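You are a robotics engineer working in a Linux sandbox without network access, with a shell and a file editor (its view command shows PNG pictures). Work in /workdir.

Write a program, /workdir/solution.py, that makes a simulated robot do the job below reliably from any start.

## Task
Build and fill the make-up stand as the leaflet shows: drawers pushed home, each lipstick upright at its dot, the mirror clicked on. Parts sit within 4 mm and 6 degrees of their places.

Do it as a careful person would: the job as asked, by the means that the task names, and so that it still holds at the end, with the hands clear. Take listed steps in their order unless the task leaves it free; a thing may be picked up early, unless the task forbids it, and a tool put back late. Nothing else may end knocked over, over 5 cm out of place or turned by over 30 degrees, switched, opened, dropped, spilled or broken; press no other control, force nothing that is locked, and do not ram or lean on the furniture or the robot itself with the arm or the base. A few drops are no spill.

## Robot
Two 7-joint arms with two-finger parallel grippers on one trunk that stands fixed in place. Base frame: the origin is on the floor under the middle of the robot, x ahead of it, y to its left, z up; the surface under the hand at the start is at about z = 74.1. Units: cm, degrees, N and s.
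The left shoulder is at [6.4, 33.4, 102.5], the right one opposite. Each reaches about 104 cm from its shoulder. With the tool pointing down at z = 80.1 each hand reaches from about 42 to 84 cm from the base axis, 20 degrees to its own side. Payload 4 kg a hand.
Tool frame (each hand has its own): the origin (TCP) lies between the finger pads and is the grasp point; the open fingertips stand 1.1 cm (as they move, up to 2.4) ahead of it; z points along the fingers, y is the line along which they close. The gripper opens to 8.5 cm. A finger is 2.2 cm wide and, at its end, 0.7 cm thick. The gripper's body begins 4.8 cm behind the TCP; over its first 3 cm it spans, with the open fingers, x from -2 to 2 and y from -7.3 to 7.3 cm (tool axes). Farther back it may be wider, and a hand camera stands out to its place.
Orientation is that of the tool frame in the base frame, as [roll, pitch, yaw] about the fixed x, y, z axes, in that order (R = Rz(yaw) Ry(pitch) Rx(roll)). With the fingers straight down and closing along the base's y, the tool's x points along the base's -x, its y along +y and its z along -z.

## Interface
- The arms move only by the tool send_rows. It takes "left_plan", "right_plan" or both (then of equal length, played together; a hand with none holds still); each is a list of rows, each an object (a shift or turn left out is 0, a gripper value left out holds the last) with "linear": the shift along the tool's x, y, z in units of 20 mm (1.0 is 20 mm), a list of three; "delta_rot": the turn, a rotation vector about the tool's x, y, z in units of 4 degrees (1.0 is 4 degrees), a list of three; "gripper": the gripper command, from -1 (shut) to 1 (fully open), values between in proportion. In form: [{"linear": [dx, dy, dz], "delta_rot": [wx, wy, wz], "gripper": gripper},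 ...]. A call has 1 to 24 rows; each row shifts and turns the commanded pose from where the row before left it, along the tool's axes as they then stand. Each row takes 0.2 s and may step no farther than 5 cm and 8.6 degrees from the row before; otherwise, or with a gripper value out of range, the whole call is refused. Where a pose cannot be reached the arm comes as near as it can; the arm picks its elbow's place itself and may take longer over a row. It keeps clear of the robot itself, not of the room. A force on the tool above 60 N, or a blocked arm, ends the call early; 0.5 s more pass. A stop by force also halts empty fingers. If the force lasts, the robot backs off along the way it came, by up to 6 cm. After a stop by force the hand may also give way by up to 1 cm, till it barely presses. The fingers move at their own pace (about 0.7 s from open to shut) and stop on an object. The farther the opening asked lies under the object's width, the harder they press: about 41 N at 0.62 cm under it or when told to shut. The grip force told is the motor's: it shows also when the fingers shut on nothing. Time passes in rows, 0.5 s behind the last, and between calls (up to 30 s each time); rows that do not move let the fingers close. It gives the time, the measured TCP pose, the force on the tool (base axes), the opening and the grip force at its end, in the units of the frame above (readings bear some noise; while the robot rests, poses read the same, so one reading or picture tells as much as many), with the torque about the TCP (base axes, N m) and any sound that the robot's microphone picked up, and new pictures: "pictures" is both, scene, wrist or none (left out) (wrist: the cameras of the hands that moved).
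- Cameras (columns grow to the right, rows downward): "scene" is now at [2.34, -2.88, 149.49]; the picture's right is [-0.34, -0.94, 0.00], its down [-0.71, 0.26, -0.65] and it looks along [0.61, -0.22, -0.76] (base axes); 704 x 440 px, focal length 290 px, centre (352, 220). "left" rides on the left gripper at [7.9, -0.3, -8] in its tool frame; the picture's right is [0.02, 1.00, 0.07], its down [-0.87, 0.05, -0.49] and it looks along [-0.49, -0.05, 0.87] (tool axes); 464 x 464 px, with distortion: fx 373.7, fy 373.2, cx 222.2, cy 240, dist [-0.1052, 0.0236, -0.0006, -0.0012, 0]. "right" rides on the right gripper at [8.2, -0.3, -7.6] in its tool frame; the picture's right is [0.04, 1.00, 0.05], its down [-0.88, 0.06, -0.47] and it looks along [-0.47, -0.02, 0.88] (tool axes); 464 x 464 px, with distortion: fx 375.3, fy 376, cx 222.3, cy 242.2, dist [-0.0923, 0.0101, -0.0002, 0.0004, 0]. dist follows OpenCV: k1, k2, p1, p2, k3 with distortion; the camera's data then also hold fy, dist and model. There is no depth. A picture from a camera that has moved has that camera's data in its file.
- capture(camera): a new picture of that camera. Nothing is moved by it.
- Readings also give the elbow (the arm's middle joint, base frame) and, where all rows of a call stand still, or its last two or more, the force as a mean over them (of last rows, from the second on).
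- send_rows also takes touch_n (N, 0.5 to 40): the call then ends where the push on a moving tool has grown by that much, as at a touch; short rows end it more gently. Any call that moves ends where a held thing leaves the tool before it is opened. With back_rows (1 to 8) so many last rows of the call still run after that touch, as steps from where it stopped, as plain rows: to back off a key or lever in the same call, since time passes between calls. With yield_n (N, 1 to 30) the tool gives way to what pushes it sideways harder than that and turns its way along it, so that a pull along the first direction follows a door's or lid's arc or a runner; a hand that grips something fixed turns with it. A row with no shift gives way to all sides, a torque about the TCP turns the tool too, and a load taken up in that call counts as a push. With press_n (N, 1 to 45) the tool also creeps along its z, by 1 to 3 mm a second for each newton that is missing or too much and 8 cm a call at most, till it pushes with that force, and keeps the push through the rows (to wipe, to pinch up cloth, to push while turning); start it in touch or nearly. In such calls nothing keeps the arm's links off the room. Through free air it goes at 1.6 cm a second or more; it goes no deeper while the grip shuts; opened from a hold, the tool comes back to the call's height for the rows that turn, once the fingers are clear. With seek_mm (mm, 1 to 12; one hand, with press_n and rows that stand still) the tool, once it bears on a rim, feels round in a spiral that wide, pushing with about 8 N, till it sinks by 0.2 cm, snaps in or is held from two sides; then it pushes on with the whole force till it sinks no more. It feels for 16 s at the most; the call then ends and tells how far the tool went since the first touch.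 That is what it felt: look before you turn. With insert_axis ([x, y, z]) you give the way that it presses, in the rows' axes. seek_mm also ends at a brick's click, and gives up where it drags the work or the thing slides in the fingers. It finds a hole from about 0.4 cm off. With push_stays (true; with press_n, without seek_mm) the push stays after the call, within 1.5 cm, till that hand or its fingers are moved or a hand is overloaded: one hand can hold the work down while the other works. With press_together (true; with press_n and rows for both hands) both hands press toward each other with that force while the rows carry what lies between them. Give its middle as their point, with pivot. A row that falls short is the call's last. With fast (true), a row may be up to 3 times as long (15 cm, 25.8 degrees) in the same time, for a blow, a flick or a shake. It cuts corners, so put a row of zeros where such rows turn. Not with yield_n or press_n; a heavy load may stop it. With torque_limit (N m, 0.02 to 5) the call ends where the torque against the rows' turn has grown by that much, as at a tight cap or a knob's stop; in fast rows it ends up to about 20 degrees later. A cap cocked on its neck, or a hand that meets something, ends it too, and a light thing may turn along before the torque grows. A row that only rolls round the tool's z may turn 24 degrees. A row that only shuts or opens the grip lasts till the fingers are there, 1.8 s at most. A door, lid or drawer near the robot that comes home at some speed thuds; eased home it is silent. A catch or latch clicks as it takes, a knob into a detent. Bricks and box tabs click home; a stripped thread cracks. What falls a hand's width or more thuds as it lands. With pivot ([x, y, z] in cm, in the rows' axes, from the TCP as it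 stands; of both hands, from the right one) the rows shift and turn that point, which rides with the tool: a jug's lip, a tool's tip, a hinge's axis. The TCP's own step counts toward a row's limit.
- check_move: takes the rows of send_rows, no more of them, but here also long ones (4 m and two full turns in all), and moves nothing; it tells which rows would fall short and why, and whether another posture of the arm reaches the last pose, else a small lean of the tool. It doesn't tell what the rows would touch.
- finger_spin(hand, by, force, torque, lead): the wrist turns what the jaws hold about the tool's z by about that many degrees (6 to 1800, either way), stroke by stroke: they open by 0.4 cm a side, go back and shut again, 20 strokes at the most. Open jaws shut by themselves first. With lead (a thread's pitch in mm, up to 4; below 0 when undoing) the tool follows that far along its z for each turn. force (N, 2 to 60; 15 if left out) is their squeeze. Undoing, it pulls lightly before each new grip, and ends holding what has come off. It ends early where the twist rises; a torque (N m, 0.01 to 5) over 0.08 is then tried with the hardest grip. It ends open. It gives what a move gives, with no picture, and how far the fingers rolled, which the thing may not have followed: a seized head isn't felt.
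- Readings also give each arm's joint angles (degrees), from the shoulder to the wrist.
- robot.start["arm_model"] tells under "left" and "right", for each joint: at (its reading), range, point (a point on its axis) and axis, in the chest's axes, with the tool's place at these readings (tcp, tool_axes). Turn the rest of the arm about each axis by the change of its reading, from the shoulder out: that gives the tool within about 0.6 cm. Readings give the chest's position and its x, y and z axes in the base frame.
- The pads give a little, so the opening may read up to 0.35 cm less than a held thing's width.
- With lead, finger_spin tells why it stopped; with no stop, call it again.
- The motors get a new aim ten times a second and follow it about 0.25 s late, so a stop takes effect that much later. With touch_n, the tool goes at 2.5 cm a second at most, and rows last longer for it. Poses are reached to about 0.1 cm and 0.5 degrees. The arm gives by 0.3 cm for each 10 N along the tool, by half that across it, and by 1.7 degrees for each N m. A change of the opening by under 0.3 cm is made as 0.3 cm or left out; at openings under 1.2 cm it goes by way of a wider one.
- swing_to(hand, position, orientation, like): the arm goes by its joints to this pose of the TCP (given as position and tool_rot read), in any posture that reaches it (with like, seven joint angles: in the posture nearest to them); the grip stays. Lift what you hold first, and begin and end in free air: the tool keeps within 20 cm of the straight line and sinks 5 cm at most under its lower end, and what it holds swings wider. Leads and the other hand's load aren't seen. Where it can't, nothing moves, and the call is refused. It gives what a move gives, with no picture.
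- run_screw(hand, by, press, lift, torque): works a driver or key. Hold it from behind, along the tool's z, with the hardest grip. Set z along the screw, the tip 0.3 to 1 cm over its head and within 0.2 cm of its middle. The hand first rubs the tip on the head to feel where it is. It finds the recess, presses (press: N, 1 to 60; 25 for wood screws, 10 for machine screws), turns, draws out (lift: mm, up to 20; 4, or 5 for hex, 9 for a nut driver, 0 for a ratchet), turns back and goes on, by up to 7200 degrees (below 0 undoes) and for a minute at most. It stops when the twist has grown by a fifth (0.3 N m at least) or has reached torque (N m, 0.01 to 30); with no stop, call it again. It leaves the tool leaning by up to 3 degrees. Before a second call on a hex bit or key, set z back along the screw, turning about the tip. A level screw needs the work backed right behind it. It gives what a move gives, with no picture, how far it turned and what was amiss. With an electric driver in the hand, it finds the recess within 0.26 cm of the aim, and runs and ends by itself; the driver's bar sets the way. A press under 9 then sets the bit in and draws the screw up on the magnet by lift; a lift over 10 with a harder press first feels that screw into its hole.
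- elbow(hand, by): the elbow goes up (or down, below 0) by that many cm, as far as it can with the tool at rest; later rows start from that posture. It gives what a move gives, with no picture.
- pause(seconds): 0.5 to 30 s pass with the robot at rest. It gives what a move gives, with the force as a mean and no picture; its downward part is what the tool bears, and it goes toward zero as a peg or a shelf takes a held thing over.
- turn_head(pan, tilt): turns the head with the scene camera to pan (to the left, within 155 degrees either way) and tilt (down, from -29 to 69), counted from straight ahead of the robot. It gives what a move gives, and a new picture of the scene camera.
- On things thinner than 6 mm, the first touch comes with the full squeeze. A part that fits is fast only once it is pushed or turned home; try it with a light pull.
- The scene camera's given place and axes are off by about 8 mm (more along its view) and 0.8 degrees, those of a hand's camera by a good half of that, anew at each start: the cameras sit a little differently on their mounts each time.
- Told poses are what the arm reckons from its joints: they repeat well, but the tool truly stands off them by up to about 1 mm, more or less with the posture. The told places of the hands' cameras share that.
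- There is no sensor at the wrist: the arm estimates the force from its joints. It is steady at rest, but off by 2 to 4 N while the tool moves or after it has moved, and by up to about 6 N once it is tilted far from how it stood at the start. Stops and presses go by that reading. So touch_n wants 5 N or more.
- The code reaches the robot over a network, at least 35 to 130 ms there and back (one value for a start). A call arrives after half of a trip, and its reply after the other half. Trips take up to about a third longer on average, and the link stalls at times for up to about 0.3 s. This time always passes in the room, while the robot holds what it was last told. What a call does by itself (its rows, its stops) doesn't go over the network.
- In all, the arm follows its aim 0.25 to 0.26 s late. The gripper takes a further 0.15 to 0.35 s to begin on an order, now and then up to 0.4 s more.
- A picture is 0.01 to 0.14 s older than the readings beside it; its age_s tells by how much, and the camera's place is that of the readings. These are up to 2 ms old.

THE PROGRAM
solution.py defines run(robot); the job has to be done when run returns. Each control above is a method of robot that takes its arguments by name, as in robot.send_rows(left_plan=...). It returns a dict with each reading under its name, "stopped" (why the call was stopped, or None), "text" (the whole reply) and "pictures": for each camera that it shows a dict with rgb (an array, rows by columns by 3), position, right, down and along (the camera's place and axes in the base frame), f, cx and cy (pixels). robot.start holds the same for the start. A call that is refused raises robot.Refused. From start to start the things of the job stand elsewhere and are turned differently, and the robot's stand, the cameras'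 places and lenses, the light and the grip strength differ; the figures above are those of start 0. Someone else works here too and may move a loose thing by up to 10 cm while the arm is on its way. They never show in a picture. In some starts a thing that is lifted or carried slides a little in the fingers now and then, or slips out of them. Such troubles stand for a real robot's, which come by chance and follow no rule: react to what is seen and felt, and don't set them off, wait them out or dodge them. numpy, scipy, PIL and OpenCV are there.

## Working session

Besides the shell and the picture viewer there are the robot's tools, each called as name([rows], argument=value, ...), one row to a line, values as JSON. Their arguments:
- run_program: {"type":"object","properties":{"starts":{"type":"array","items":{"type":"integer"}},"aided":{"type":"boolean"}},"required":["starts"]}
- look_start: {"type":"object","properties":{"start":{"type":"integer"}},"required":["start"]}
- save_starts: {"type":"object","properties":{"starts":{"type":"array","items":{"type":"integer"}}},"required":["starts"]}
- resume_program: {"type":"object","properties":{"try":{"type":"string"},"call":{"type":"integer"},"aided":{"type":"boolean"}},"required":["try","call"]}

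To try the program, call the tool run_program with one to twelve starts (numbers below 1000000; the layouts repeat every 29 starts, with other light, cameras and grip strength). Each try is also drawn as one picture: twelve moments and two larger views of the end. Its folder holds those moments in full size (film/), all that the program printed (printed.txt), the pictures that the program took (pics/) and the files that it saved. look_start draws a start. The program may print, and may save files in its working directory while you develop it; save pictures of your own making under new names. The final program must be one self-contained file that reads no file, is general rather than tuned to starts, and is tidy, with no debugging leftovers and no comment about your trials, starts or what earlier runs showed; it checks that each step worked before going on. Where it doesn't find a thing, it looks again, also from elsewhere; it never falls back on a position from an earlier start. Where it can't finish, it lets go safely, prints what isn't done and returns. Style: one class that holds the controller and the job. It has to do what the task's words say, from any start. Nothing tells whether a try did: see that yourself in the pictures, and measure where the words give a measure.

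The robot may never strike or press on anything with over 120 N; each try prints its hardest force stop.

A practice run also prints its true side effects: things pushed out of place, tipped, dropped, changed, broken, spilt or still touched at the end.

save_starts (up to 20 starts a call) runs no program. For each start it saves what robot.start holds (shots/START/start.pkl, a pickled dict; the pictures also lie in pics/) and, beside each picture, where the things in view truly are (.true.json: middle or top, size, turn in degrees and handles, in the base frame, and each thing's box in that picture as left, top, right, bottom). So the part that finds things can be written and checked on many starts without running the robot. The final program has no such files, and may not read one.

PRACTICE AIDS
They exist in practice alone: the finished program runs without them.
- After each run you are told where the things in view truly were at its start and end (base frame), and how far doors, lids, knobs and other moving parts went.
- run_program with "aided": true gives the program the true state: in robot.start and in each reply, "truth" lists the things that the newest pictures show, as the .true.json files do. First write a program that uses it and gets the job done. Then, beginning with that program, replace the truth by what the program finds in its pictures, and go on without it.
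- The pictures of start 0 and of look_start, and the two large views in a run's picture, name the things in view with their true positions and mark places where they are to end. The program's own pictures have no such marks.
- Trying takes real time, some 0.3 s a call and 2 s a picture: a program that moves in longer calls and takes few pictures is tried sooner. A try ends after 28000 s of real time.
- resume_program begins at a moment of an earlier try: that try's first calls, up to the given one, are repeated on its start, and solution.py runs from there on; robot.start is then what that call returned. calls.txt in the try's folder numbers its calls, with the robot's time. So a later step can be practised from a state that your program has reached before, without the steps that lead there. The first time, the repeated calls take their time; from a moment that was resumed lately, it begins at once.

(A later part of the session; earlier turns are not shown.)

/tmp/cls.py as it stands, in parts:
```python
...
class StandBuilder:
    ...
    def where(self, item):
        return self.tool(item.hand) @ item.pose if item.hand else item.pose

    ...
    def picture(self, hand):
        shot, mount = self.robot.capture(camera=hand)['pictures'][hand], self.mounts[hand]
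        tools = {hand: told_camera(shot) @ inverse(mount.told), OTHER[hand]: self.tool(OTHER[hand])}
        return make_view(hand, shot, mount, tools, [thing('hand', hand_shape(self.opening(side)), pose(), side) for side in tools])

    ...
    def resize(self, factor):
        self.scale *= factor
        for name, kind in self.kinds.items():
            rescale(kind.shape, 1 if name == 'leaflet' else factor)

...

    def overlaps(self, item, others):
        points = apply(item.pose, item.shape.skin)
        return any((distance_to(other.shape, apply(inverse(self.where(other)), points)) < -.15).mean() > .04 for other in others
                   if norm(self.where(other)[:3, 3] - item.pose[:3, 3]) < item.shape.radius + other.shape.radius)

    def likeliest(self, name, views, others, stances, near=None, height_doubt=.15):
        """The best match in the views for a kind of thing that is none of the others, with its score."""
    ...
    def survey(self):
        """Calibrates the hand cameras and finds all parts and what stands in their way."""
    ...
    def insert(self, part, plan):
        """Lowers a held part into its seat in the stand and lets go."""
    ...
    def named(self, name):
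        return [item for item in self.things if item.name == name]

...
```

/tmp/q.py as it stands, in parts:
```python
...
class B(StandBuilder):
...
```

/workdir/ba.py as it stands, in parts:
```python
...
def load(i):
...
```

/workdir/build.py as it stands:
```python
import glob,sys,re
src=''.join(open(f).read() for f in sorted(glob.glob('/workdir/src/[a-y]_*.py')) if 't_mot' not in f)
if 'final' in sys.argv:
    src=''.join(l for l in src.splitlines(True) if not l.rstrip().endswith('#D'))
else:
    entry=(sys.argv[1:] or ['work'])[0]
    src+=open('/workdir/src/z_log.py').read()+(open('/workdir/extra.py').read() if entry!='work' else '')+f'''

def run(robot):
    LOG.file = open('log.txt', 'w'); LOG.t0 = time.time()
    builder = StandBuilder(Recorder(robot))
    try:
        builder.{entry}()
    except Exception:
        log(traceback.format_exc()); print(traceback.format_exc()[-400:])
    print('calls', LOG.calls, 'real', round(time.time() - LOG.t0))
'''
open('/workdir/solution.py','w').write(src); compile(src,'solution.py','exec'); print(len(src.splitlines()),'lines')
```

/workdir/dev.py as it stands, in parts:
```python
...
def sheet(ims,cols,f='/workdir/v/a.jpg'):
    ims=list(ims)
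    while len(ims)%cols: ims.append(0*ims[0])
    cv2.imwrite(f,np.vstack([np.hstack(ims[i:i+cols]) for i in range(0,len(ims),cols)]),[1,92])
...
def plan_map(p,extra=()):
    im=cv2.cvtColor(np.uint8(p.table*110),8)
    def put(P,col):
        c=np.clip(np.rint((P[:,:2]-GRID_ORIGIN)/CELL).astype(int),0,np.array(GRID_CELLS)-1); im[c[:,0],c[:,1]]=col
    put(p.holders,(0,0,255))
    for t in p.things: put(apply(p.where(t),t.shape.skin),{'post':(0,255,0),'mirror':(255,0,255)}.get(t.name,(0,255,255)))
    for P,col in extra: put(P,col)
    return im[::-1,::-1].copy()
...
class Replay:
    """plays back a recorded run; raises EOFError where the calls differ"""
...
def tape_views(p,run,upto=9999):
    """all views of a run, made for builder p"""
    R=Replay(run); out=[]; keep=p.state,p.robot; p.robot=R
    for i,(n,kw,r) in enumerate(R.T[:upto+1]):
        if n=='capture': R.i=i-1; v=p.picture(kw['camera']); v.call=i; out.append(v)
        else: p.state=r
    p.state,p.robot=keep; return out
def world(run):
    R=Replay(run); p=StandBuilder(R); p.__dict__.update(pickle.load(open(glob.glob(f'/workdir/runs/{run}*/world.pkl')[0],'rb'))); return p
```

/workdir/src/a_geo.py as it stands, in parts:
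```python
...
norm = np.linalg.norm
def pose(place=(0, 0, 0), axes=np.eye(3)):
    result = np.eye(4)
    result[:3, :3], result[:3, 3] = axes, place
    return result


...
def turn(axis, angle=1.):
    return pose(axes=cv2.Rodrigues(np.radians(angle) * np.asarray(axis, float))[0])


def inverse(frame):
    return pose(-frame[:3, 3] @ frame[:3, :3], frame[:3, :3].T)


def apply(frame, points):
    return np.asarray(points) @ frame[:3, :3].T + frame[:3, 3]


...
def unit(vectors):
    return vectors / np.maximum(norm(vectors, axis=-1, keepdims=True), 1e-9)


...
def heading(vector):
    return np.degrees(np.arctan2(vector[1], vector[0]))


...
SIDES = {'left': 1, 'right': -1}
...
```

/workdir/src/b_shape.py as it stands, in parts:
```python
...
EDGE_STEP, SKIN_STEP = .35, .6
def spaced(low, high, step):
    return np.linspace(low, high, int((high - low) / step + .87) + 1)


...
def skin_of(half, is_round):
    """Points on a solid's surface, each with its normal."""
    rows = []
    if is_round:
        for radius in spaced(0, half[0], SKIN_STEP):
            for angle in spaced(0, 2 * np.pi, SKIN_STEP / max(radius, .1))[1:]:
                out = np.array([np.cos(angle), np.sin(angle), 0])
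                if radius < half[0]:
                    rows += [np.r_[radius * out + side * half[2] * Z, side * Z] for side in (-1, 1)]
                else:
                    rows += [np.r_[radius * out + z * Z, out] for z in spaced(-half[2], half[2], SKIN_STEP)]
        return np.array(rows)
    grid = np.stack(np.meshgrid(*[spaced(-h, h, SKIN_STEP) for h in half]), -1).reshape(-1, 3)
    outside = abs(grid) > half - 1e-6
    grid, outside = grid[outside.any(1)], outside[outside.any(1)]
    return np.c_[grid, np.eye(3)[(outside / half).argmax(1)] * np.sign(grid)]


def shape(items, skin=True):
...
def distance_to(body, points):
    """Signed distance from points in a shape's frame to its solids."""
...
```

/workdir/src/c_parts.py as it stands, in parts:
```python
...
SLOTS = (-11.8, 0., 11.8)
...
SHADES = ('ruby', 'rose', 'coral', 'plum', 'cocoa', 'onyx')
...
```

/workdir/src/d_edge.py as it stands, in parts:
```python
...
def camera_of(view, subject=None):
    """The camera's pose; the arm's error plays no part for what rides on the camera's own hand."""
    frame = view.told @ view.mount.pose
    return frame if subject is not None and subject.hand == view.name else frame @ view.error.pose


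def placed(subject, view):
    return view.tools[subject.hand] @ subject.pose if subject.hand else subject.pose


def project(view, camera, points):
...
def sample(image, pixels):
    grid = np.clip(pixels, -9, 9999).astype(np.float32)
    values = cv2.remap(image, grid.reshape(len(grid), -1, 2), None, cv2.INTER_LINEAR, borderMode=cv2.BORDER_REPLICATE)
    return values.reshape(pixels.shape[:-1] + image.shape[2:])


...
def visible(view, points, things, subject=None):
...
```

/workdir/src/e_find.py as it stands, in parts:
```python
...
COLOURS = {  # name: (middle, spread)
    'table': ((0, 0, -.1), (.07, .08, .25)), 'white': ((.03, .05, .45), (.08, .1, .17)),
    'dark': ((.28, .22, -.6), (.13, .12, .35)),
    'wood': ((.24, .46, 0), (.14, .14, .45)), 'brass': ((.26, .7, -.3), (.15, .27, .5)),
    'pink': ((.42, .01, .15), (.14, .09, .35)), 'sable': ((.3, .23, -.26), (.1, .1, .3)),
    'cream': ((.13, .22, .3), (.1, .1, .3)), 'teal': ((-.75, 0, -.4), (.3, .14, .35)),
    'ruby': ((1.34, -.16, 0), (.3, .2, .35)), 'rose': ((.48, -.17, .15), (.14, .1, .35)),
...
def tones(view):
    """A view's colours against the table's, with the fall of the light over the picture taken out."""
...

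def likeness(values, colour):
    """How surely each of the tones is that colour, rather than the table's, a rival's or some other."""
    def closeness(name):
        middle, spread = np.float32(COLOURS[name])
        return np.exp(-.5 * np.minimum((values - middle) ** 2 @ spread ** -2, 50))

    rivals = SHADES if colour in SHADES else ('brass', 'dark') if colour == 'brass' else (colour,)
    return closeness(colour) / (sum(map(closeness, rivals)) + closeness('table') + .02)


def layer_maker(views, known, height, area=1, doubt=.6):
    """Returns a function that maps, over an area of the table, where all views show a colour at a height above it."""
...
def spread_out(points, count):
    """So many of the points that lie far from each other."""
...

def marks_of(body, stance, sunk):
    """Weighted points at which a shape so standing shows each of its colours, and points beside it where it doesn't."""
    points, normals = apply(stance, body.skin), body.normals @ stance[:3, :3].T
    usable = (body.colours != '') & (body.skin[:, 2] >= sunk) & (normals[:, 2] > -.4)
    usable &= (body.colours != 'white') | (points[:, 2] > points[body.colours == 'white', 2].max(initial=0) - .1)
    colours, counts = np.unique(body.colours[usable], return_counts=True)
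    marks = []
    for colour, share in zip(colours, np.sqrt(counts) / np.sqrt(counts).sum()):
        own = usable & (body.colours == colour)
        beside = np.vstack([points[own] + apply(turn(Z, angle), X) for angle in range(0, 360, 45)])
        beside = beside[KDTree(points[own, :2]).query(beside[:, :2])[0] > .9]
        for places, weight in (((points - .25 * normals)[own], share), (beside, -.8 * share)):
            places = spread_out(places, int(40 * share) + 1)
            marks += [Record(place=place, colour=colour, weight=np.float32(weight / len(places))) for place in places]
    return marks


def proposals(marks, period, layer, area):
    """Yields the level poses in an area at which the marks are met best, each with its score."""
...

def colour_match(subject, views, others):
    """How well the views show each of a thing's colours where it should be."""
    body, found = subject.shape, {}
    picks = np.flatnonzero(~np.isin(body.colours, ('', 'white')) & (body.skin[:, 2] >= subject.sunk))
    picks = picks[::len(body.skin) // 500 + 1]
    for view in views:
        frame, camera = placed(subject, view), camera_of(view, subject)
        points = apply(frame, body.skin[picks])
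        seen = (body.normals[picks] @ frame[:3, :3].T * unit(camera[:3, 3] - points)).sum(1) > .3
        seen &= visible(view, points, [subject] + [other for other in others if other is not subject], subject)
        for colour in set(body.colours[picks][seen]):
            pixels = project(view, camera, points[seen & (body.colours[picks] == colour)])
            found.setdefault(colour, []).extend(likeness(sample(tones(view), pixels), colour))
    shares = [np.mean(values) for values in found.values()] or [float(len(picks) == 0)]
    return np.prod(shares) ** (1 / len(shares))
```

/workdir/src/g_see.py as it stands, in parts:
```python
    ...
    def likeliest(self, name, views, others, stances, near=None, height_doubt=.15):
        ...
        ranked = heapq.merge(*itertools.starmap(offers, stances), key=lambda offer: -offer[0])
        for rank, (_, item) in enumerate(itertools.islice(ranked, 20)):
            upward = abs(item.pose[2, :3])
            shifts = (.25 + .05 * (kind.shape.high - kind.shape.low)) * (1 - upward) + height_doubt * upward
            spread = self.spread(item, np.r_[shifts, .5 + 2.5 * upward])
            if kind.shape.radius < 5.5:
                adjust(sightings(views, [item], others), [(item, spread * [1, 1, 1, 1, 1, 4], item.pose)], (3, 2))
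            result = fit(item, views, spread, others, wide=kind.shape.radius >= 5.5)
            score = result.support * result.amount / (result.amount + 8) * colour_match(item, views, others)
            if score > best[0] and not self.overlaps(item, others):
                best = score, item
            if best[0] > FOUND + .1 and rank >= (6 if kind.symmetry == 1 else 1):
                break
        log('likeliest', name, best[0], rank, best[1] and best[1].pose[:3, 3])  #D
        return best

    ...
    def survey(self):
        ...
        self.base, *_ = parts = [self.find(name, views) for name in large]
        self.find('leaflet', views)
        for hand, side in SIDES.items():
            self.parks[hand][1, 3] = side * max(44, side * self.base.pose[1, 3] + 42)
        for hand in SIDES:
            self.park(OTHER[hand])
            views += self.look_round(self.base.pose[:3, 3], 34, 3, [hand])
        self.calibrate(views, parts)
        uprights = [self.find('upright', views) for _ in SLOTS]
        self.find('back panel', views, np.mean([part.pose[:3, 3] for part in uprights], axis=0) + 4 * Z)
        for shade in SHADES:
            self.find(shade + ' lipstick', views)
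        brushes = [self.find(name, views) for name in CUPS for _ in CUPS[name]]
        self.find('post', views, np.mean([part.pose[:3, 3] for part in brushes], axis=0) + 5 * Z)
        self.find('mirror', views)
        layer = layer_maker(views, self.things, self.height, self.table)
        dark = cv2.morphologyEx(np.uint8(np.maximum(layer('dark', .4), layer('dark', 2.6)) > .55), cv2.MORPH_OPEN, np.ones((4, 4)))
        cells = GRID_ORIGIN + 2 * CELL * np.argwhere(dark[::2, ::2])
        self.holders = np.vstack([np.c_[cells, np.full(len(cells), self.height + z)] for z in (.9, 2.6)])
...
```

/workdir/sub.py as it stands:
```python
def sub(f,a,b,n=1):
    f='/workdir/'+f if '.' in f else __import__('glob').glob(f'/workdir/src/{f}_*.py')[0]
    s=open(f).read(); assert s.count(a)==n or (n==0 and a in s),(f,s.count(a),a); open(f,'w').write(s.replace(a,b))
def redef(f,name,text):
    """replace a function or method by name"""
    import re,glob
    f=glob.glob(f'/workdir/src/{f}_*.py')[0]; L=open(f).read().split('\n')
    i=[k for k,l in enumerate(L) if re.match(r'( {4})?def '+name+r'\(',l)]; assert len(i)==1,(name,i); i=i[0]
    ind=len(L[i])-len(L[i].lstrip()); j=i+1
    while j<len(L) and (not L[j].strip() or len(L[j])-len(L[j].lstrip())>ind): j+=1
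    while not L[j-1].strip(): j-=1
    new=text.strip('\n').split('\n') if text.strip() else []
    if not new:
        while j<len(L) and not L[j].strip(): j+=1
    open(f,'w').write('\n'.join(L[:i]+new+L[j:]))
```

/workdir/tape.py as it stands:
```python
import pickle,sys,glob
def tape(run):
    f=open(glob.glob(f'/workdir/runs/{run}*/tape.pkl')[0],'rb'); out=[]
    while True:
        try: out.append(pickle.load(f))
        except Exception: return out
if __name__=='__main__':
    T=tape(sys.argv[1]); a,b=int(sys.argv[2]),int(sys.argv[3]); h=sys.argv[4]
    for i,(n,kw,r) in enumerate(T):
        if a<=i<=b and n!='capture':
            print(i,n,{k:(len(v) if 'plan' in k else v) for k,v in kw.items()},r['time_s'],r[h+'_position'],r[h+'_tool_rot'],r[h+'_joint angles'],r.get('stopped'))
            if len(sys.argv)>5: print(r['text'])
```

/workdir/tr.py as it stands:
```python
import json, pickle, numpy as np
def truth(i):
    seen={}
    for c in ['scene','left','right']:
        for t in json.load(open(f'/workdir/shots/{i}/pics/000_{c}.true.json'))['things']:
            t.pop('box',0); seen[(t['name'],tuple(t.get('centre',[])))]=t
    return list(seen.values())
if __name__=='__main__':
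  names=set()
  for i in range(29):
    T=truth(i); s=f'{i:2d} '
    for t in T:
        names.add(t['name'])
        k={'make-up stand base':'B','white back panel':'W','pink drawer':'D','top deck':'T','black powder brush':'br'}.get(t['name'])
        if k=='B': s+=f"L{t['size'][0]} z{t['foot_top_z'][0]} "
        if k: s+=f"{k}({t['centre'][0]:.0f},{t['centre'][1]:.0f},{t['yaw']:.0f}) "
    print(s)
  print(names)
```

View /workdir/v/a.jpg

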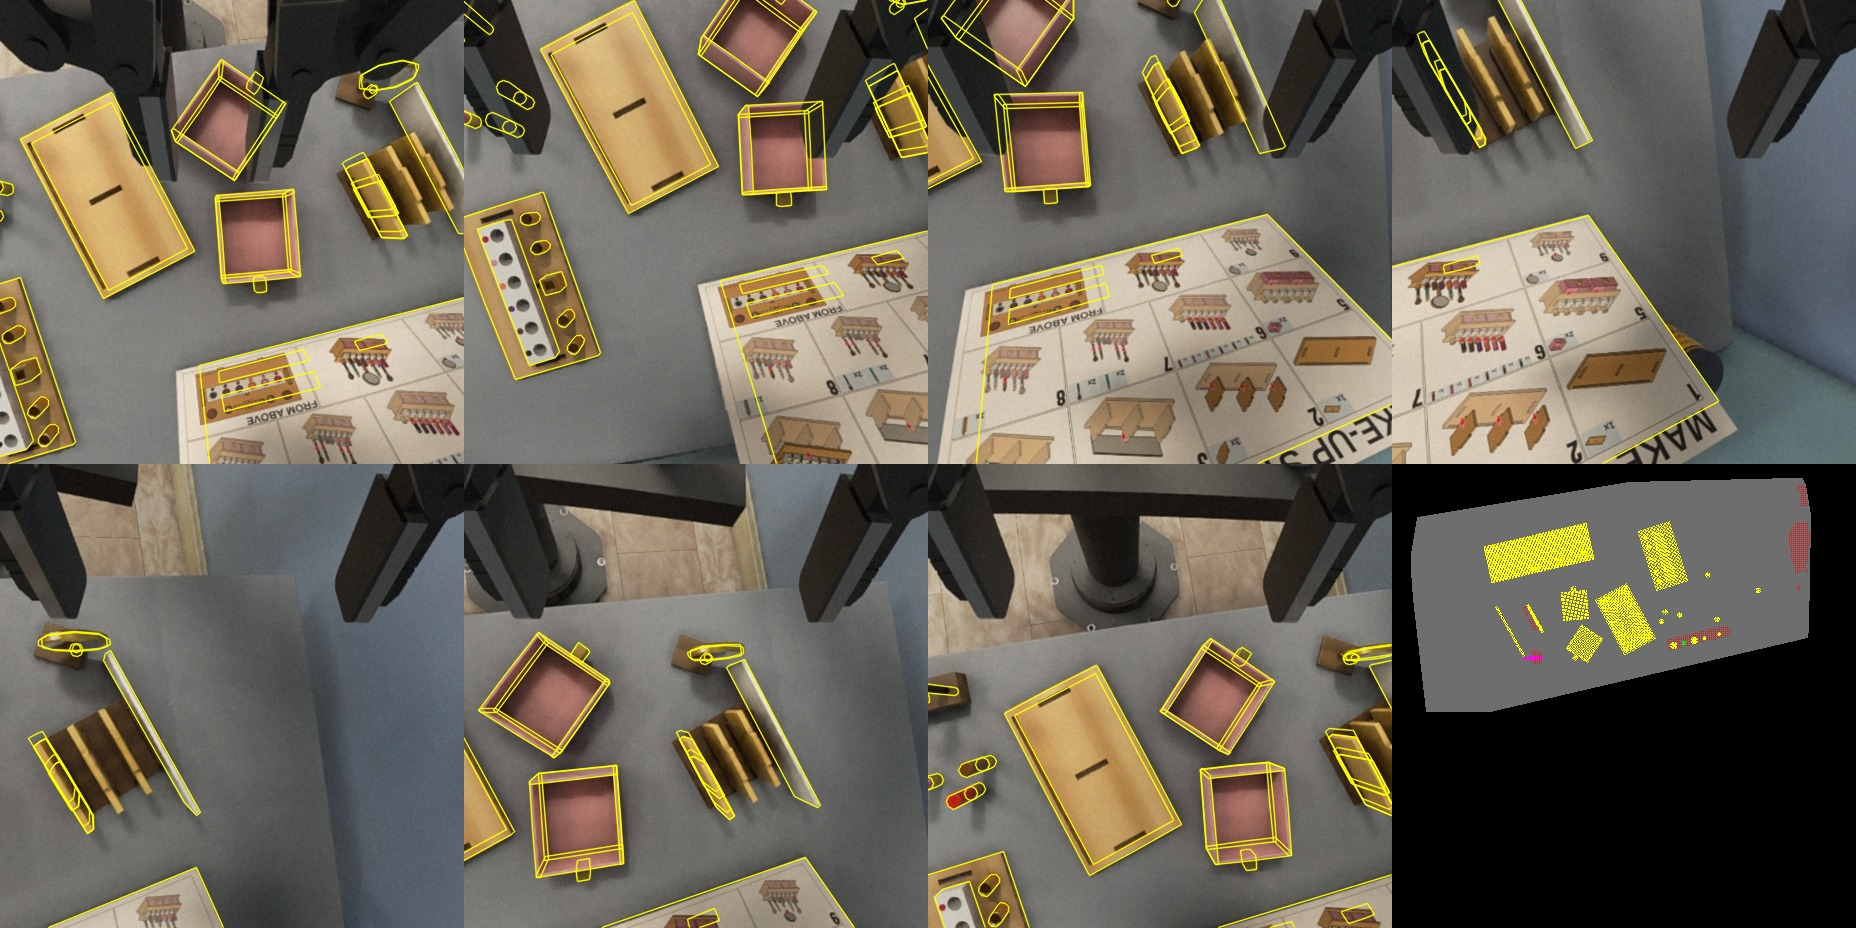

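```bash
cd /workdir && cat > /tmp/a.py <<'EOF'
from dev import *
p=world('013'); V=tape_views(p,'013',39)
p.things=p.things[:6]; print([t.name for t in p.things])
k=p.kinds['upright']
layer=layer_maker(V,p.things,p.height,p.table)
for s,f in itertools.islice(proposals(marks_of(k.shape,k.stance,k.sunk),180,layer,p.table),60): print(round(float(s),2),f[:2,3],round(heading(f[:,0])),end=' | ')
ims=[cv2.resize(np.uint8(255*np.clip(layer('wood',z),0,1))[::-1,::-1],None,fx=1.5,fy=1.5) for z in (2.1,4.9,7.)]
ims.append(cv2.resize(np.uint8(255*np.clip(layer_maker(V,[],p.height,doubt=.05)('table',0),0,1))[::-1,::-1],None,fx=1.5,fy=1.5))
sheet(ims,2)
EOF
export PYTHONPATH=/workdir; python /tmp/a.py
```

```text
Traceback (most recent call last):
  File "/tmp/a.py", line 1, in <module>
    from dev import *
  File "/workdir/dev.py", line 2, in <module>
    for _f in sorted(glob.glob('/workdir/src/[a-e]_*.py')): exec(compile(open(_f).read(),_f,'exec'))
                                                            ~~~~^^^^^^^^^^^^^^^^^^^^^^^^^^^^^^^^^^^^
  File "/workdir/src/a_geo.py", line 7, in <module>
    import cv2
ModuleNotFoundError: No module named 'cv2'
```

View /workdir/v/a.jpg

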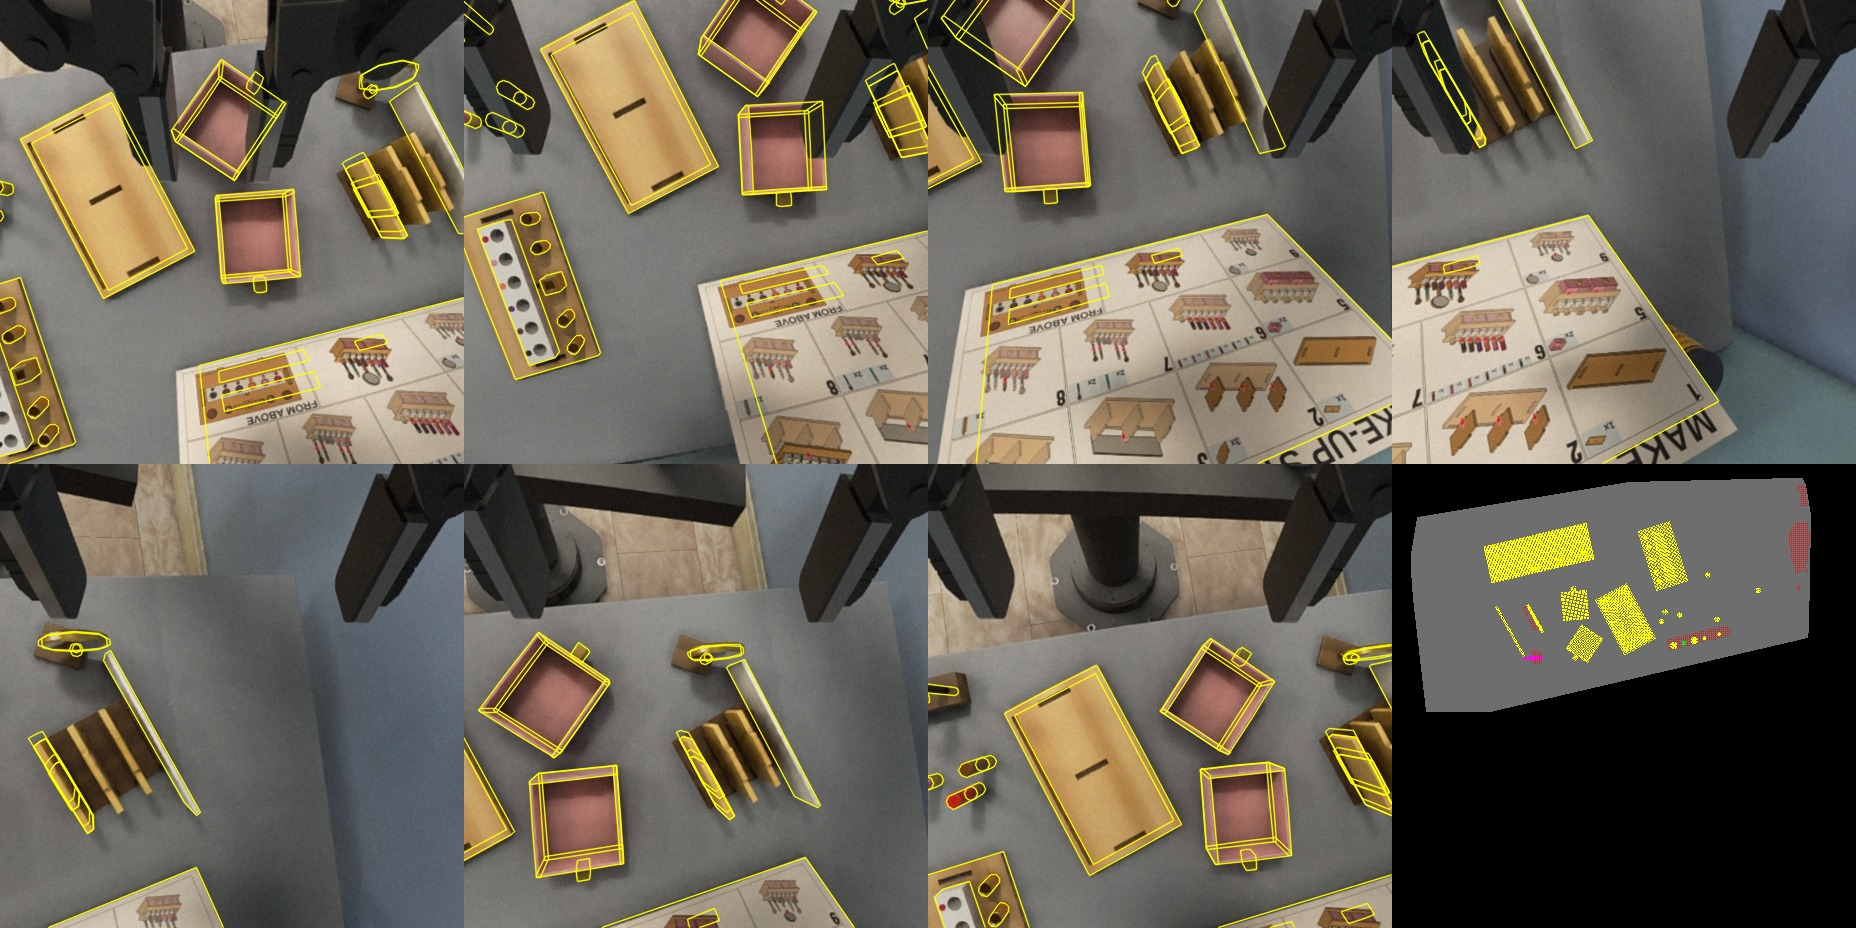

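```bash
cd /workdir && rm v/a.jpg; python /tmp/a.py
```

```text
['base', 'deck', 'drawer', 'drawer', 'leaflet', 'upright']
0.43 [ 52.  -35.2] 7 | 0.4 [ 51.6 -33.2] 14 | 0.4 [ 51.2 -30.8] 14 | 0.39 [108.4 -46.8] 54 | 0.38 [40.4 40. ] 7 | 0.38 [40.8 38. ] 7 | 0.37 [ 99.6 -71.2] 95 | 0.37 [ 94.  -71.6] 88 | 0.37 [90.4 69.6] 143 | 0.36 [56.  39.2] 116 | 0.36 [108.8 -52. ] 48 | 0.36 [ 97.2 -71.6] 95 | 0.36 [ 49.2 -35.6] 14 | 0.35 [ 50.4 -27.6] 14 | 0.34 [101.6 -70.8] 95 | 0.34 [92.  71.6] 143 | 0.33 [106.4 -45.6] 54 | 0.33 [106. -50.] 48 | 0.33 [ 52.4 -37.2] 14 | 0.33 [ 48. -30.] 14 | 0.32 [ 48.8 -33.2] 14 | 0.32 [103.6 -48. ] 61 | 0.32 [ 92.  -71.6] 88 | 0.31 [ 48.4 -19.6] 14 | 0.31 [ 48.8 -21.6] 14 | 0.31 [58.  40.4] 116 | 0.31 [101.6 -46.4] 54 | 0.31 [ 46.4 -22. ] 14 | 0.31 [ 47.6 -26.8] 7 | 0.3 [40.8 36. ] 7 | 0.3 [ 49.2 -23.6] 14 | 0.29 [ 90.  -71.6] 88 | 0.29 [104.4 -44.4] 54 | 0.29 [ 44.4 -44.4] 14 | 0.29 [58.  36.8] 122 | 0.29 [50.8 44.4] 0 | 0.29 [40. 42.] 7 | 0.29 [107.2 -48.4] 82 | 0.29 [103.6 -70.8] 102 | 0.29 [49.6 41.6] 34 | 0.29 [55.6 42. ] 122 | 0.28 [ 47.2 -24.4] 7 | 0.28 [42.8 36. ] 27 | 0.28 [112.  -51.6] 7 | 0.28 [88.8 67.2] 143 | 0.27 [110.4 -48. ] 61 | 0.27 [ 47.6 -17.6] 7 | 0.27 [54. 38.] 122 | 0.27 [ 49.6 -25.6] 20 | 0.27 [50.8 42. ] 0 | 0.27 [ 49.6 -37.6] 7 | 0.27 [41.6 38.8] 34 | 0.27 [ 46. -20.] 7 | 0.27 [110.8 -54. ] 48 | 0.27 [56. 36.] 116 | 0.26 [51.2 39.6] 34 | 0.26 [53.6 46. ] 109 | 0.26 [ 99.2 -45.2] 54 | 0.26 [ 52.4 -39.2] 7 | 0.26 [ 43.6 -41.2] 7 | 
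```

View /workdir/v/a.jpg

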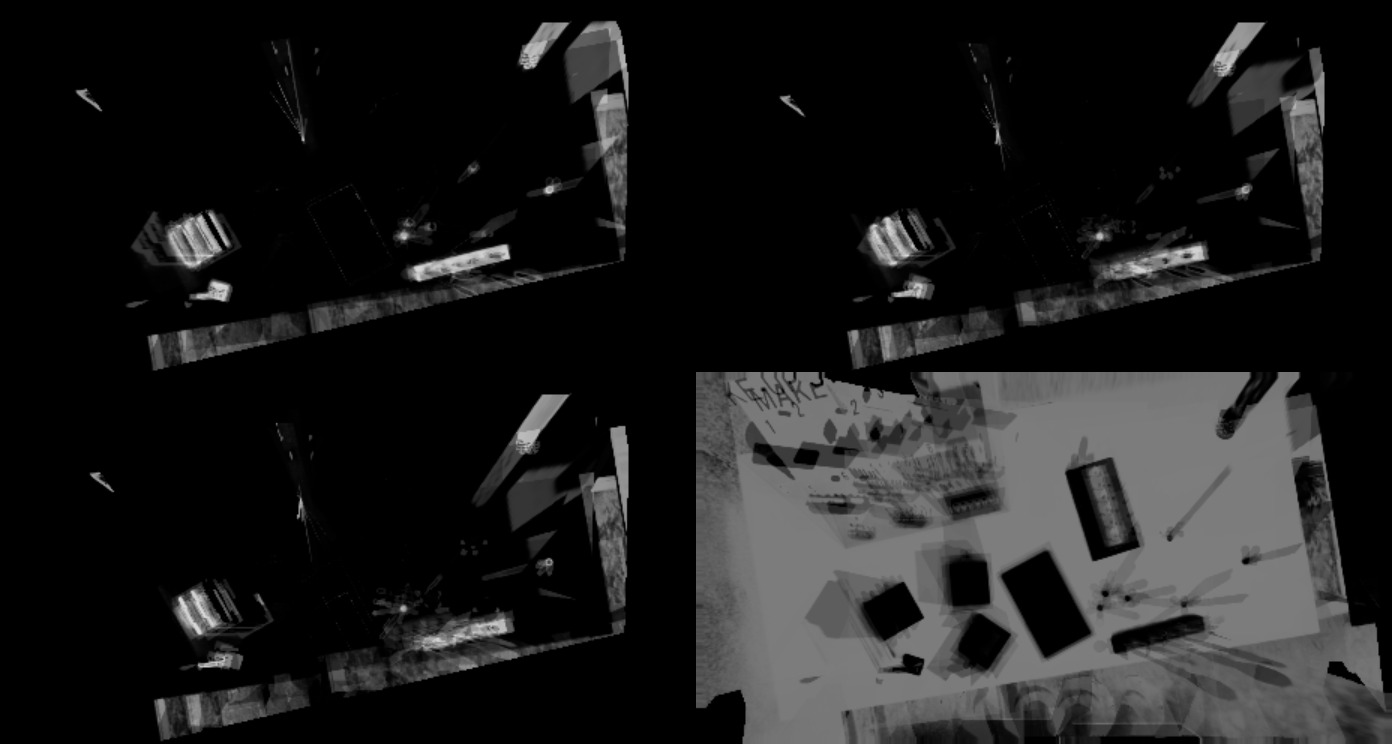

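```bash
cd /workdir && cat vt.py | head -30; cat /tmp/q.py; python - <<'EOF'
from tr import *
for i in range(29):
    T=truth(i); U=[t for t in T if t['name']=='upright panel']; W=[t for t in T if t['name']=='white back panel']; B=[t for t in T if 'base' in t['name']]
    if W and U:
        a=np.radians(W[0]['yaw']); n=np.array([-np.sin(a),np.cos(a)]); s=B[0]['size'][0]/26.4
        print(i,round(s,3),sorted(round(float((np.array(u['centre'][:2])-W[0]['centre'][:2])@n/s),2) for u in U),end='; ')
EOF
```

```text
import numpy as np, cv2, json, pickle
from scipy.spatial.transform import Rotation as Rot
np.set_printoptions(precision=3,suppress=True,linewidth=200)
def load(f):
    c=json.load(open(f[:-4]+'.json')); c['rgb']=cv2.imread(f)[:,:,::-1].copy(); return c
def proj(c,P):
    R=np.array([c['right'],c['down'],c['along']]); q=(P-np.array(c['position']))@R.T
    x=q[...,0]/q[...,2];y=q[...,1]/q[...,2]
    k1,k2,p1,p2,k3=c.get('dist',[0]*5); r=x*x+y*y; g=1+k1*r+k2*r*r
    return np.stack([c['f']*(x*g+2*p1*x*y+p2*(r+2*x*x))+c['cx']-.5, c.get('fy',c['f'])*(y*g+p1*(r+2*y*y)+2*p2*x*y)+c['cy']-.5],-1)
def ortho(c,o,u,v,ur,vr,ppc=40,grid=1,gamma=1):
    a=np.arange(ur[0],ur[1],1/ppc);b=np.arange(vr[0],vr[1],1/ppc)
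    P=np.array(o)+a[None,:,None]*np.array(u)+b[:,None,None]*np.array(v)
    m=proj(c,P).astype(np.float32)
    im=cv2.remap(c['rgb'][:,:,::-1].copy(),m[...,0],m[...,1],cv2.INTER_CUBIC)
    im=(255*(im/255.)**gamma).astype(np.uint8)
    if grid:
        for x in np.arange(np.ceil(ur[0]),ur[1],grid):
            for y in np.arange(np.ceil(vr[0]),vr[1],grid):
                cv2.circle(im,(int(round((x-ur[0])*ppc)),int(round((y-vr[0])*ppc))),2 if x%5==0 and y%5==0 else 1,(0,0,255) if x==0 or y==0 else (0,255,0),-1)
    return im
def survey(i,run='008'):
    D=pickle.load(open(f'/workdir/runs/{run}_start{i}/survey.pkl','rb'))
    for s in D:
        for c in s['pictures'].values(): c['rgb']=cv2.imdecode(c['rgb'],1)
    return D
import sys; sys.path.insert(0,'/workdir')
import dev
from dev import *
import vt
from tr import truth
RUNS=[(9,'010'),(25,'010'),(2,'011'),(7,'011'),(12,'011'),(21,'011'),(29,'011')]
ims=[]
class B(StandBuilder):
    def look_from(self,g,o):
        if not self.D: return []
        self.state=self.D.pop(0); self.robot.capture=lambda camera: self.state
        return [self.picture(h) for h in SIDES]
    def park(self,h): pass
    def look_round(self,*a): return []
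    def find(self,name,views,near=None,**o):
        k=self.kinds[name]; s,it=self.likeliest(name,views,self.things,[(k.stance,k.sunk)],near,**o); self.things.append(it)
        d=[norm(apply(it.pose,it.shape.centre)-x['centre']) for x in T if name in x['name'] and 'brush' not in name]
        print(f"{name[:4]}{s*100:.0f}"+(f"!{min(d):.1f}" if d and min(d)>.4 and not o else ''),end=' '); return it
dev.log=lambda *a:0
for i,run in RUNS:
    D=vt.survey(i,run); T=truth(i); b=B(Record(start=D[0])); b.D=D[1:]; t0=time.time(); print(i,end=': '); b.survey(); print(round(time.time()-t0),'s')
    pickle.dump({k: v for k, v in b.__dict__.items() if k != 'robot'}, open(f'/workdir/w/{i}.pkl', 'wb'))
    ims.append(plan_map(b))
sheet(ims,3)
0 0.962 [2.64, 7.99, 11.98]; 1 0.981 [4.0, 7.98, 12.08]; 2 0.981 [2.38, 8.0, 10.16]; 3 0.958 [3.95, 8.0, 11.97]; 4 0.977 [3.97, 8.03, 12.0]; 5 0.966 [-11.99, -8.06, -3.97]; 6 0.992 [5.4, 9.37, 13.36]; 7 0.966 [6.3, 10.27, 14.28]; 8 0.951 [-12.04, -8.0, -5.5]; 9 0.977 [-11.98, -8.06, -4.01]; 10 0.962 [4.06, 8.32, 13.92]; 11 0.951 [5.45, 9.43, 12.0]; 12 0.981 [4.08, 8.05, 12.03]; 13 0.992 [-12.02, -8.08, -4.03]; 14 0.996 [-11.97, -6.38, -4.0]; 15 0.928 [2.58, 6.65, 10.66]; 16 0.962 [4.01, 7.95, 11.97]; 17 0.936 [2.69, 8.07, 12.09]; 18 0.966 [-10.49, -7.98, -4.04]; 19 0.955 [5.45, 8.05, 12.01]; 20 0.936 [-12.01, -7.99, -4.02]; 21 0.973 [4.01, 9.59, 11.97]; 22 0.996 [2.07, 8.05, 12.01]; 23 0.928 [2.43, 6.44, 10.45]; 24 0.924 [2.36, 8.07, 12.07]; 25 0.962 [4.04, 8.04, 12.04]; 26 0.936 [-12.02, -6.21, -4.01]; 27 0.943 [3.94, 7.98, 11.92]; 28 0.947 [4.06, 6.52, 12.04]; 
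```

```bash
cd /workdir && cat >> dev.py <<'EOF'
def old_world(i):
    import vt
    D=vt.survey(i,'010' if i in (9,25) else '011'); p=StandBuilder(Record(start=D[0])); p.__dict__.update(pickle.load(open(f'/workdir/w/{i}.pkl','rb'))); V=[]
    for s in D[1:]:
        p.state=s; p.robot.capture=lambda camera: p.state; V+=[p.picture(h) for h in SIDES]
    return p,V
EOF
cat > /tmp/a.py <<'EOF'
from dev import *
W=[old_world(i) for i in (9,25,2,7,12,21,29)]; p=world('013'); W.append((p,tape_views(p,'013',39)))
for p,V in W:
    out={'top':[],'side':[],'rack':[],'base':[]}
    for v in V:
        C=camera_of(v)
        for t in p.named('upright')+p.named('base'):
            P=apply(t.pose,t.shape.skin*[.5,.95,1]); N=t.shape.normals@t.pose[:3,:3].T; P0=apply(t.pose,t.shape.skin)
            for key,m,Q in (('top' if t.name=='upright' else 'base',N[:,2]>.7,P),('side',(abs(N[:,2])<.3)&(t.shape.skin[:,2]>2)&((N*unit(C[:3,3]-P0)).sum(1)>.3),P0)):
                m=m&visible(v,Q,p.things)
                if m.any(): out[key]+=list(sample(tones(v),project(v,C,Q[m])))
        U=p.named('upright'); Q=apply(U[0].pose,[[x,y,.1] for x in (-1.2,1.2) for y in range(-3,4)]); m=visible(v,Q,p.things)
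        if m.any(): out['rack']+=list(sample(tones(v),project(v,C,Q[m])))
    print(*[f"{k} {np.median(x,0)} {np.percentile(np.array(x)[:,2],[15,85])}" for k,x in out.items()])
EOF
python /tmp/a.py
```

```text
top [0.228 0.393 0.424] [0.327 0.482] side [ 0.285  0.504 -0.109] [-0.486  0.289] rack [ 0.358  0.403 -1.473] [-1.848 -0.3  ] base [0.28  0.374 0.564] [0.455 0.619]
top [0.275 0.35  0.305] [0.227 0.376] side [0.321 0.382 0.121] [-0.625  0.354] rack [ 0.357  0.285 -0.705] [-0.782 -0.548] base [0.181 0.436 0.212] [0.113 0.29 ]
top [0.248 0.413 0.292] [0.197 0.362] side [ 0.315  0.486 -0.159] [-0.547  0.156] rack [ 0.295  0.482 -1.297] [-1.61  -0.964] base [0.192 0.49  0.345] [0.251 0.395]
top [0.232 0.404 0.465] [0.363 0.534] side [ 0.311  0.528 -0.311] [-0.82   0.131] rack [ 0.243  0.149 -0.567] [-0.718 -0.418] base [0.196 0.521 0.325] [0.236 0.388]
top [0.164 0.489 0.328] [0.172 0.368] side [ 0.252  0.652 -0.413] [-0.662  0.011] rack [ 0.24   0.374 -0.845] [-1.236 -0.075] base [0.181 0.43  0.285] [0.198 0.34 ]
top [0.151 0.378 0.411] [0.323 0.442] side [ 0.195  0.458 -0.022] [-0.488  0.322] rack [ 0.286  0.214 -0.371] [-1.524 -0.222] base [0.221 0.317 0.401] [0.318 0.477]
top [0.197 0.54  0.568] [0.463 0.616] side [ 0.25   0.666 -0.009] [-0.28   0.347] rack [ 0.415  0.409 -1.703] [-2.023 -1.308] base [0.139 0.495 0.39 ] [0.307 0.435]
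top [0.194 0.578 0.606] [0.503 0.638] side [0.234 0.636 0.261] [0.132 0.348] rack [ 0.309  0.422 -0.565] [-0.744 -0.376] base [0.208 0.375 0.554] [0.447 0.634]
```

```bash
cd /workdir && python - <<'EOF'
from sub import *
sub('e',"""    'dark': ((.28, .22, -.6), (.13, .12, .35)),
""","""    'dark': ((.28, .22, -.6), (.13, .12, .35)), 'pale': ((.2, .45, .42), (.12, .14, .2)),
""")
redef('e','marks_of','''
def marks_of(body, stance, sunk):
    """Weighted points at which a shape so standing shows each of its colours, and points beside it where it doesn't."""
    points, normals = apply(stance, body.skin), body.normals @ stance[:3, :3].T
    looks = np.where((body.colours == 'wood') & (normals[:, 2] > .7), 'pale', body.colours)
    usable = (looks != '') & (body.skin[:, 2] >= sunk) & (normals[:, 2] > np.where(np.isin(looks, ('wood', 'white')), .4, -.4))
    colours, counts = np.unique(looks[usable], return_counts=True)
    marks = []
    for colour, share in zip(colours, np.sqrt(counts) / np.sqrt(counts).sum()):
        own = usable & (looks == colour)
        beside = np.vstack([points[own] + apply(turn(Z, angle), X) for angle in range(0, 360, 45)])
        beside = beside[KDTree(points[own, :2]).query(beside[:, :2])[0] > .9]
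        for places, weight in (((points - .2 * normals)[own], share), (beside, -.8 * share)):
            places = spread_out(places, int(40 * share) + 1)
            marks += [Record(place=place, colour=colour, weight=np.float32(weight / len(places))) for place in places]
    return marks
''')
redef('g','overlaps','''
    def overlaps(self, item, others):
        points = apply(item.pose, item.shape.skin - .15 * item.shape.normals)
        return any((distance_to(other.shape, apply(inverse(self.where(other)), points)) < -.1).mean() > .08 for other in others
                   if norm(self.where(other)[:3, 3] - item.pose[:3, 3]) < item.shape.radius + other.shape.radius)
''')
EOF
cat > /tmp/q.py <<'EOF'
import sys; sys.path.insert(0,'/workdir')
import dev
from dev import *
import vt
from tr import truth
RUNS=[(9,'010'),(25,'010'),(2,'011'),(7,'011'),(12,'011'),(21,'011'),(29,'011'),(20,'013')]
if len(sys.argv)>1: RUNS=[(int(glob.glob(f'/workdir/runs/{r}*')[0].split('start')[1]),r) for r in sys.argv[1:]]
ims=[]
class B(StandBuilder):
    def look_from(self,g,o):
        if self.V is not None: self.k+=2; return self.V[self.k-2:self.k]
        if not self.D: return []
        self.state=self.D.pop(0); self.robot.capture=lambda camera: self.state
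        return [self.picture(h) for h in SIDES]
    def park(self,h): pass
    def look_round(self,*a):
        if self.V is not None: self.k+=3; return self.V[self.k-3:self.k]
        return []
    def find(self,name,views,near=None,**o):
        k=self.kinds[name]; s,it=self.likeliest(name,views,self.things,[(k.stance,k.sunk)],near,**o); self.things.append(it)
        d=[norm(apply(it.pose,it.shape.centre)-x['centre']) for x in T if name in x['name'] and 'brush' not in name]
        print(f"{name[:4]}{s*100:.0f}"+(f"!{min(d):.1f}" if d and min(d)>.4 and not o else ''),end=' '); return it
dev.log=lambda *a:0
for i,run in RUNS:
    T=truth(i%29); t0=time.time(); print(i,end=': ')
    if run<'012': D=vt.survey(i,run); b=B(Record(start=D[0])); b.D=D[1:]; b.V=None
    else: b=B(Replay(run)); b.V=tape_views(b,run,60); b.k=0
    b.survey(); print(round(time.time()-t0),'s')
    pickle.dump({k: v for k, v in b.__dict__.items() if k not in ('robot','V','D')}, open(f'/workdir/w/{i}.pkl', 'wb'))
    ims.append(plan_map(b))
sheet(ims,3)
EOF
python /tmp/q.py
```

```text
9: base74 deck64 draw67 draw60 base82 deck67 draw76 draw64 leaf56 upri77 upri77 upri75 Traceback (most recent call last):
  File "/tmp/q.py", line 28, in <module>
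    b.survey(); print(round(time.time()-t0),'s')
    ~~~~~~~~^^
  File "/tmp/cls.py", line 336, in survey
    self.find('back panel', views, np.mean([part.pose[:3, 3] for part in uprights], axis=0) + 4 * Z)
    ~~~~~~~~~^^^^^^^^^^^^^^^^^^^^^^^^^^^^^^^^^^^^^^^^^^^^^^^^^^^^^^^^^^^^^^^^^^^^^^^^^^^^^^^^^^^^^^^
  File "/tmp/q.py", line 20, in find
    k=self.kinds[name]; s,it=self.likeliest(name,views,self.things,[(k.stance,k.sunk)],near,**o); self.things.append(it)
                             ~~~~~~~~~~~~~~^^^^^^^^^^^^^^^^^^^^^^^^^^^^^^^^^^^^^^^^^^^^^^^^^^^^^
  File "/tmp/cls.py", line 250, in likeliest
    for rank, (_, item) in enumerate(itertools.islice(ranked, 20)):
                           ~~~~~~~~~^^^^^^^^^^^^^^^^^^^^^^^^^^^^^^
    value = next()
  File "/tmp/cls.py", line 243, in offers
    for score, frame in proposals(marks_of(kind.shape, stance, sunk), period, layer, area if area.any() else self.table):
                        ~~~~~~~~~^^^^^^^^^^^^^^^^^^^^^^^^^^^^^^^^^^^^^^^^^^^^^^^^^^^^^^^^^^^^^^^^^^^^^^^^^^^^^^^^^^^^^^^
  File "/workdir/src/e_find.py", line 123, in proposals
    yaws = np.arange(0, period, min(15., 45 / norm(places[:, :2], axis=1).max()))
                                                   ~~~~~~^^^^^^^
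IndexError: too many indices for array: array is 1-dimensional, but 2 were indexed
```

```bash
cd /workdir && python - <<'EOF'
from sub import *
sub('b',"[spaced(-h, h, SKIN_STEP) for h in half]","[spaced(-h, h, min(SKIN_STEP, h)) for h in half]")
EOF
python /tmp/q.py
```

```text
9: base74 deck64 draw69 draw68 base82 deck67 draw76 draw73 leaf44 upri77 upri77 upri75 back87 ruby28 rose45 cora47 plum40 coco44 onyx44 powd38 powd38 shad47 shad43 post29 mirr38 32 s
25: base87 deck75 draw72 draw59 base89 deck77 draw72 draw58 leaf74 upri72 upri68 upri63 back84 ruby42 rose48 cora61 plum46 coco52 onyx57 powd49 powd41 shad55 shad49 post36 mirr44 31 s
2: base63 deck49 draw63 draw59 base85 deck65 draw77 draw69 leaf76 upri76 upri79 upri73 back86 ruby51 rose50 cora63 plum48 coco51 onyx52 powd50 powd42 shad59 shad52 post45 mirr41 35 s
7: base79 deck63 draw70 draw66 base84 deck67 draw74!1.8 draw65 leaf75 upri70 upri80 upri66 back76 ruby40 rose48 cora51 plum42 coco46 onyx43 powd46 powd46 shad57 shad57 post35 mirr41 33 s
12: base76 deck55 draw67 draw53 base87 deck65 draw79!1.9 draw52 leaf77 upri85 upri84 upri77 back80 ruby47 rose41 cora53 plum46 coco52 onyx59 powd45 powd34 shad51 shad48 post36 mirr45 33 s
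21: base72 deck61 draw55 draw47 base84 deck75 draw55 draw55 leaf58 upri82 upri83 upri82 back91 ruby51 rose57 cora65 plum47 coco42 onyx42 powd48 powd30 shad58 shad55 post36 mirr46 31 s
29: base77 deck64 draw57 draw58 base84 deck64 draw63 draw62 leaf79 upri79 upri80 upri68 back82 ruby2!36.1 rose52 cora27!16.8 plum41 coco23!12.9 onyx51 powd38 powd36 shad55 shad14 post33 mirr44 30 s
20: base57 deck52 draw61 draw60 base86 deck77 draw86 draw81 leaf71 upri83 upri42 upri39 back89 ruby48 rose54 cora62 plum47 coco49 onyx52 powd53 powd48 shad62 shad55 post52 mirr42 37 s
```

```bash
cd /workdir && python - <<'EOF'
from sub import *
redef('e','likeness','''
def likeness(values, colour):
    """How surely each of the tones is that colour, rather than the table's, a rival's or some other."""
    def closeness(name):
        middle, spread = np.float32(COLOURS[name])
        return np.exp(-.5 * np.minimum((values - middle) ** 2 @ spread ** -2, 50))

    rivals = SHADES if colour in SHADES else ('gleam', 'dark') if colour == 'gleam' else (colour,)
    return closeness(colour) / (sum(map(closeness, rivals)) + closeness('table') + .02)
''')
sub('e',"""'brass': ((.26, .7, -.3), (.15, .27, .5)),
""","""'brass': ((.26, .7, -.3), (.15, .27, .5)),
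    'gleam': ((.26, .7, -.3), (.15, .27, .5)),
""")
sub('e',"""    looks = np.where((body.colours == 'wood') & (normals[:, 2] > .7), 'pale', body.colours)
""","""    looks = np.select([(body.colours == 'wood') & (normals[:, 2] > .7), body.colours == 'brass'], ['pale', 'gleam'], body.colours)
""")
redef('e','colour_match','''
def colour_match(subject, views, others):
    """How well the views show each of a thing's colours where it should be; a colour out of sight counts as doubtful."""
    body = subject.shape
    picks = np.flatnonzero(~np.isin(body.colours, ('', 'white')) & (body.skin[:, 2] >= subject.sunk))
    picks = picks[::len(body.skin) // 1500 + 1]
    found = {colour: [.2] for colour in body.colours[picks]}
    for view in views if found else ():
        frame, camera = placed(subject, view), camera_of(view, subject)
        points = apply(frame, body.skin[picks])
        seen = (body.normals[picks] @ frame[:3, :3].T * unit(camera[:3, 3] - points)).sum(1) > .3
        seen &= visible(view, points, [subject] + [other for other in others if other is not subject], subject)
        for colour in set(body.colours[picks][seen]):
            pixels = project(view, camera, points[seen & (body.colours[picks] == colour)])
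            found[colour].extend(likeness(sample(tones(view), pixels), colour))
    return np.prod([np.mean(values) ** (1 / len(found)) for values in found.values()])
''')
sub('g','''        uprights = [self.find('upright', views) for _ in SLOTS]
        self.find('back panel', views, np.mean([part.pose[:3, 3] for part in uprights], axis=0) + 4 * Z)
''','''        rack = self.find('upright', views).pose[:3, 3] + 4 * Z
        for name in ('back panel', 'upright', 'upright'):
            self.find(name, views, rack)
''')
EOF
python build.py test; python /tmp/q.py
```

```text
1450 lines
9: base73 deck64 draw68 draw32 base82 deck67 draw72 draw36 leaf47 upri77 back84 upri75 upri77 ruby46 rose60 cora56 plum48 coco53 onyx55 powd46 powd42 shad49 shad48 post29 mirr40 34 s
25: base86 deck76 draw72 draw41 base88 deck78 draw72 draw41!1.9 leaf71 upri72 back79 upri67 upri62 ruby54 rose60 cora71 plum62 coco65 onyx69 powd52 powd42 shad56 shad50 post41 mirr51 31 s
2: base63 deck47 draw62 draw33 base85 deck62 draw73 draw37!1.9 leaf72 upri76 back80 upri79 upri73 ruby55 rose62 cora69 plum55 coco57 onyx61 powd52 powd44 shad60 shad54 post49 mirr48 34 s
7: base79 deck61 draw72 draw68 base84 deck64 draw72 draw71 leaf74 upri69 back76 upri80 upri65 ruby58 rose58 cora64 plum58 coco58 onyx65 powd46 powd39 shad58 shad9 post46 mirr40 30 s
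12: base76 deck52 draw66 draw61 base87 deck61 draw77 draw73 leaf76 upri84 back80 upri83 upri77 ruby58 rose61 cora66 plum56 coco67 onyx70 powd51 powd39 shad53 shad52 post41 mirr46 32 s
21: base71 deck60 draw68 draw59 base83 deck75 draw70 draw68 leaf58 upri82 back91 upri82 upri81 ruby60 rose65 cora70 plum56 coco51 onyx53 powd50 powd30 shad57 shad55 post40 mirr50 28 s
29: base77 deck62 draw65 draw58 base84 deck62 draw75 draw70 leaf77 upri79 back80 upri80 upri80 ruby6 rose61 cora68 plum20 coco51 onyx59 powd23 powd22 shad27 shad17 post35 mirr44 30 s
20: base59 deck52 draw54 draw29 base86 deck76 draw39 draw38 leaf64 upri83 back85 upri41 upri39 ruby51 rose62 cora69 plum53 coco53 onyx59 powd53 powd48 shad61 shad54 post56 mirr44 45 s
```

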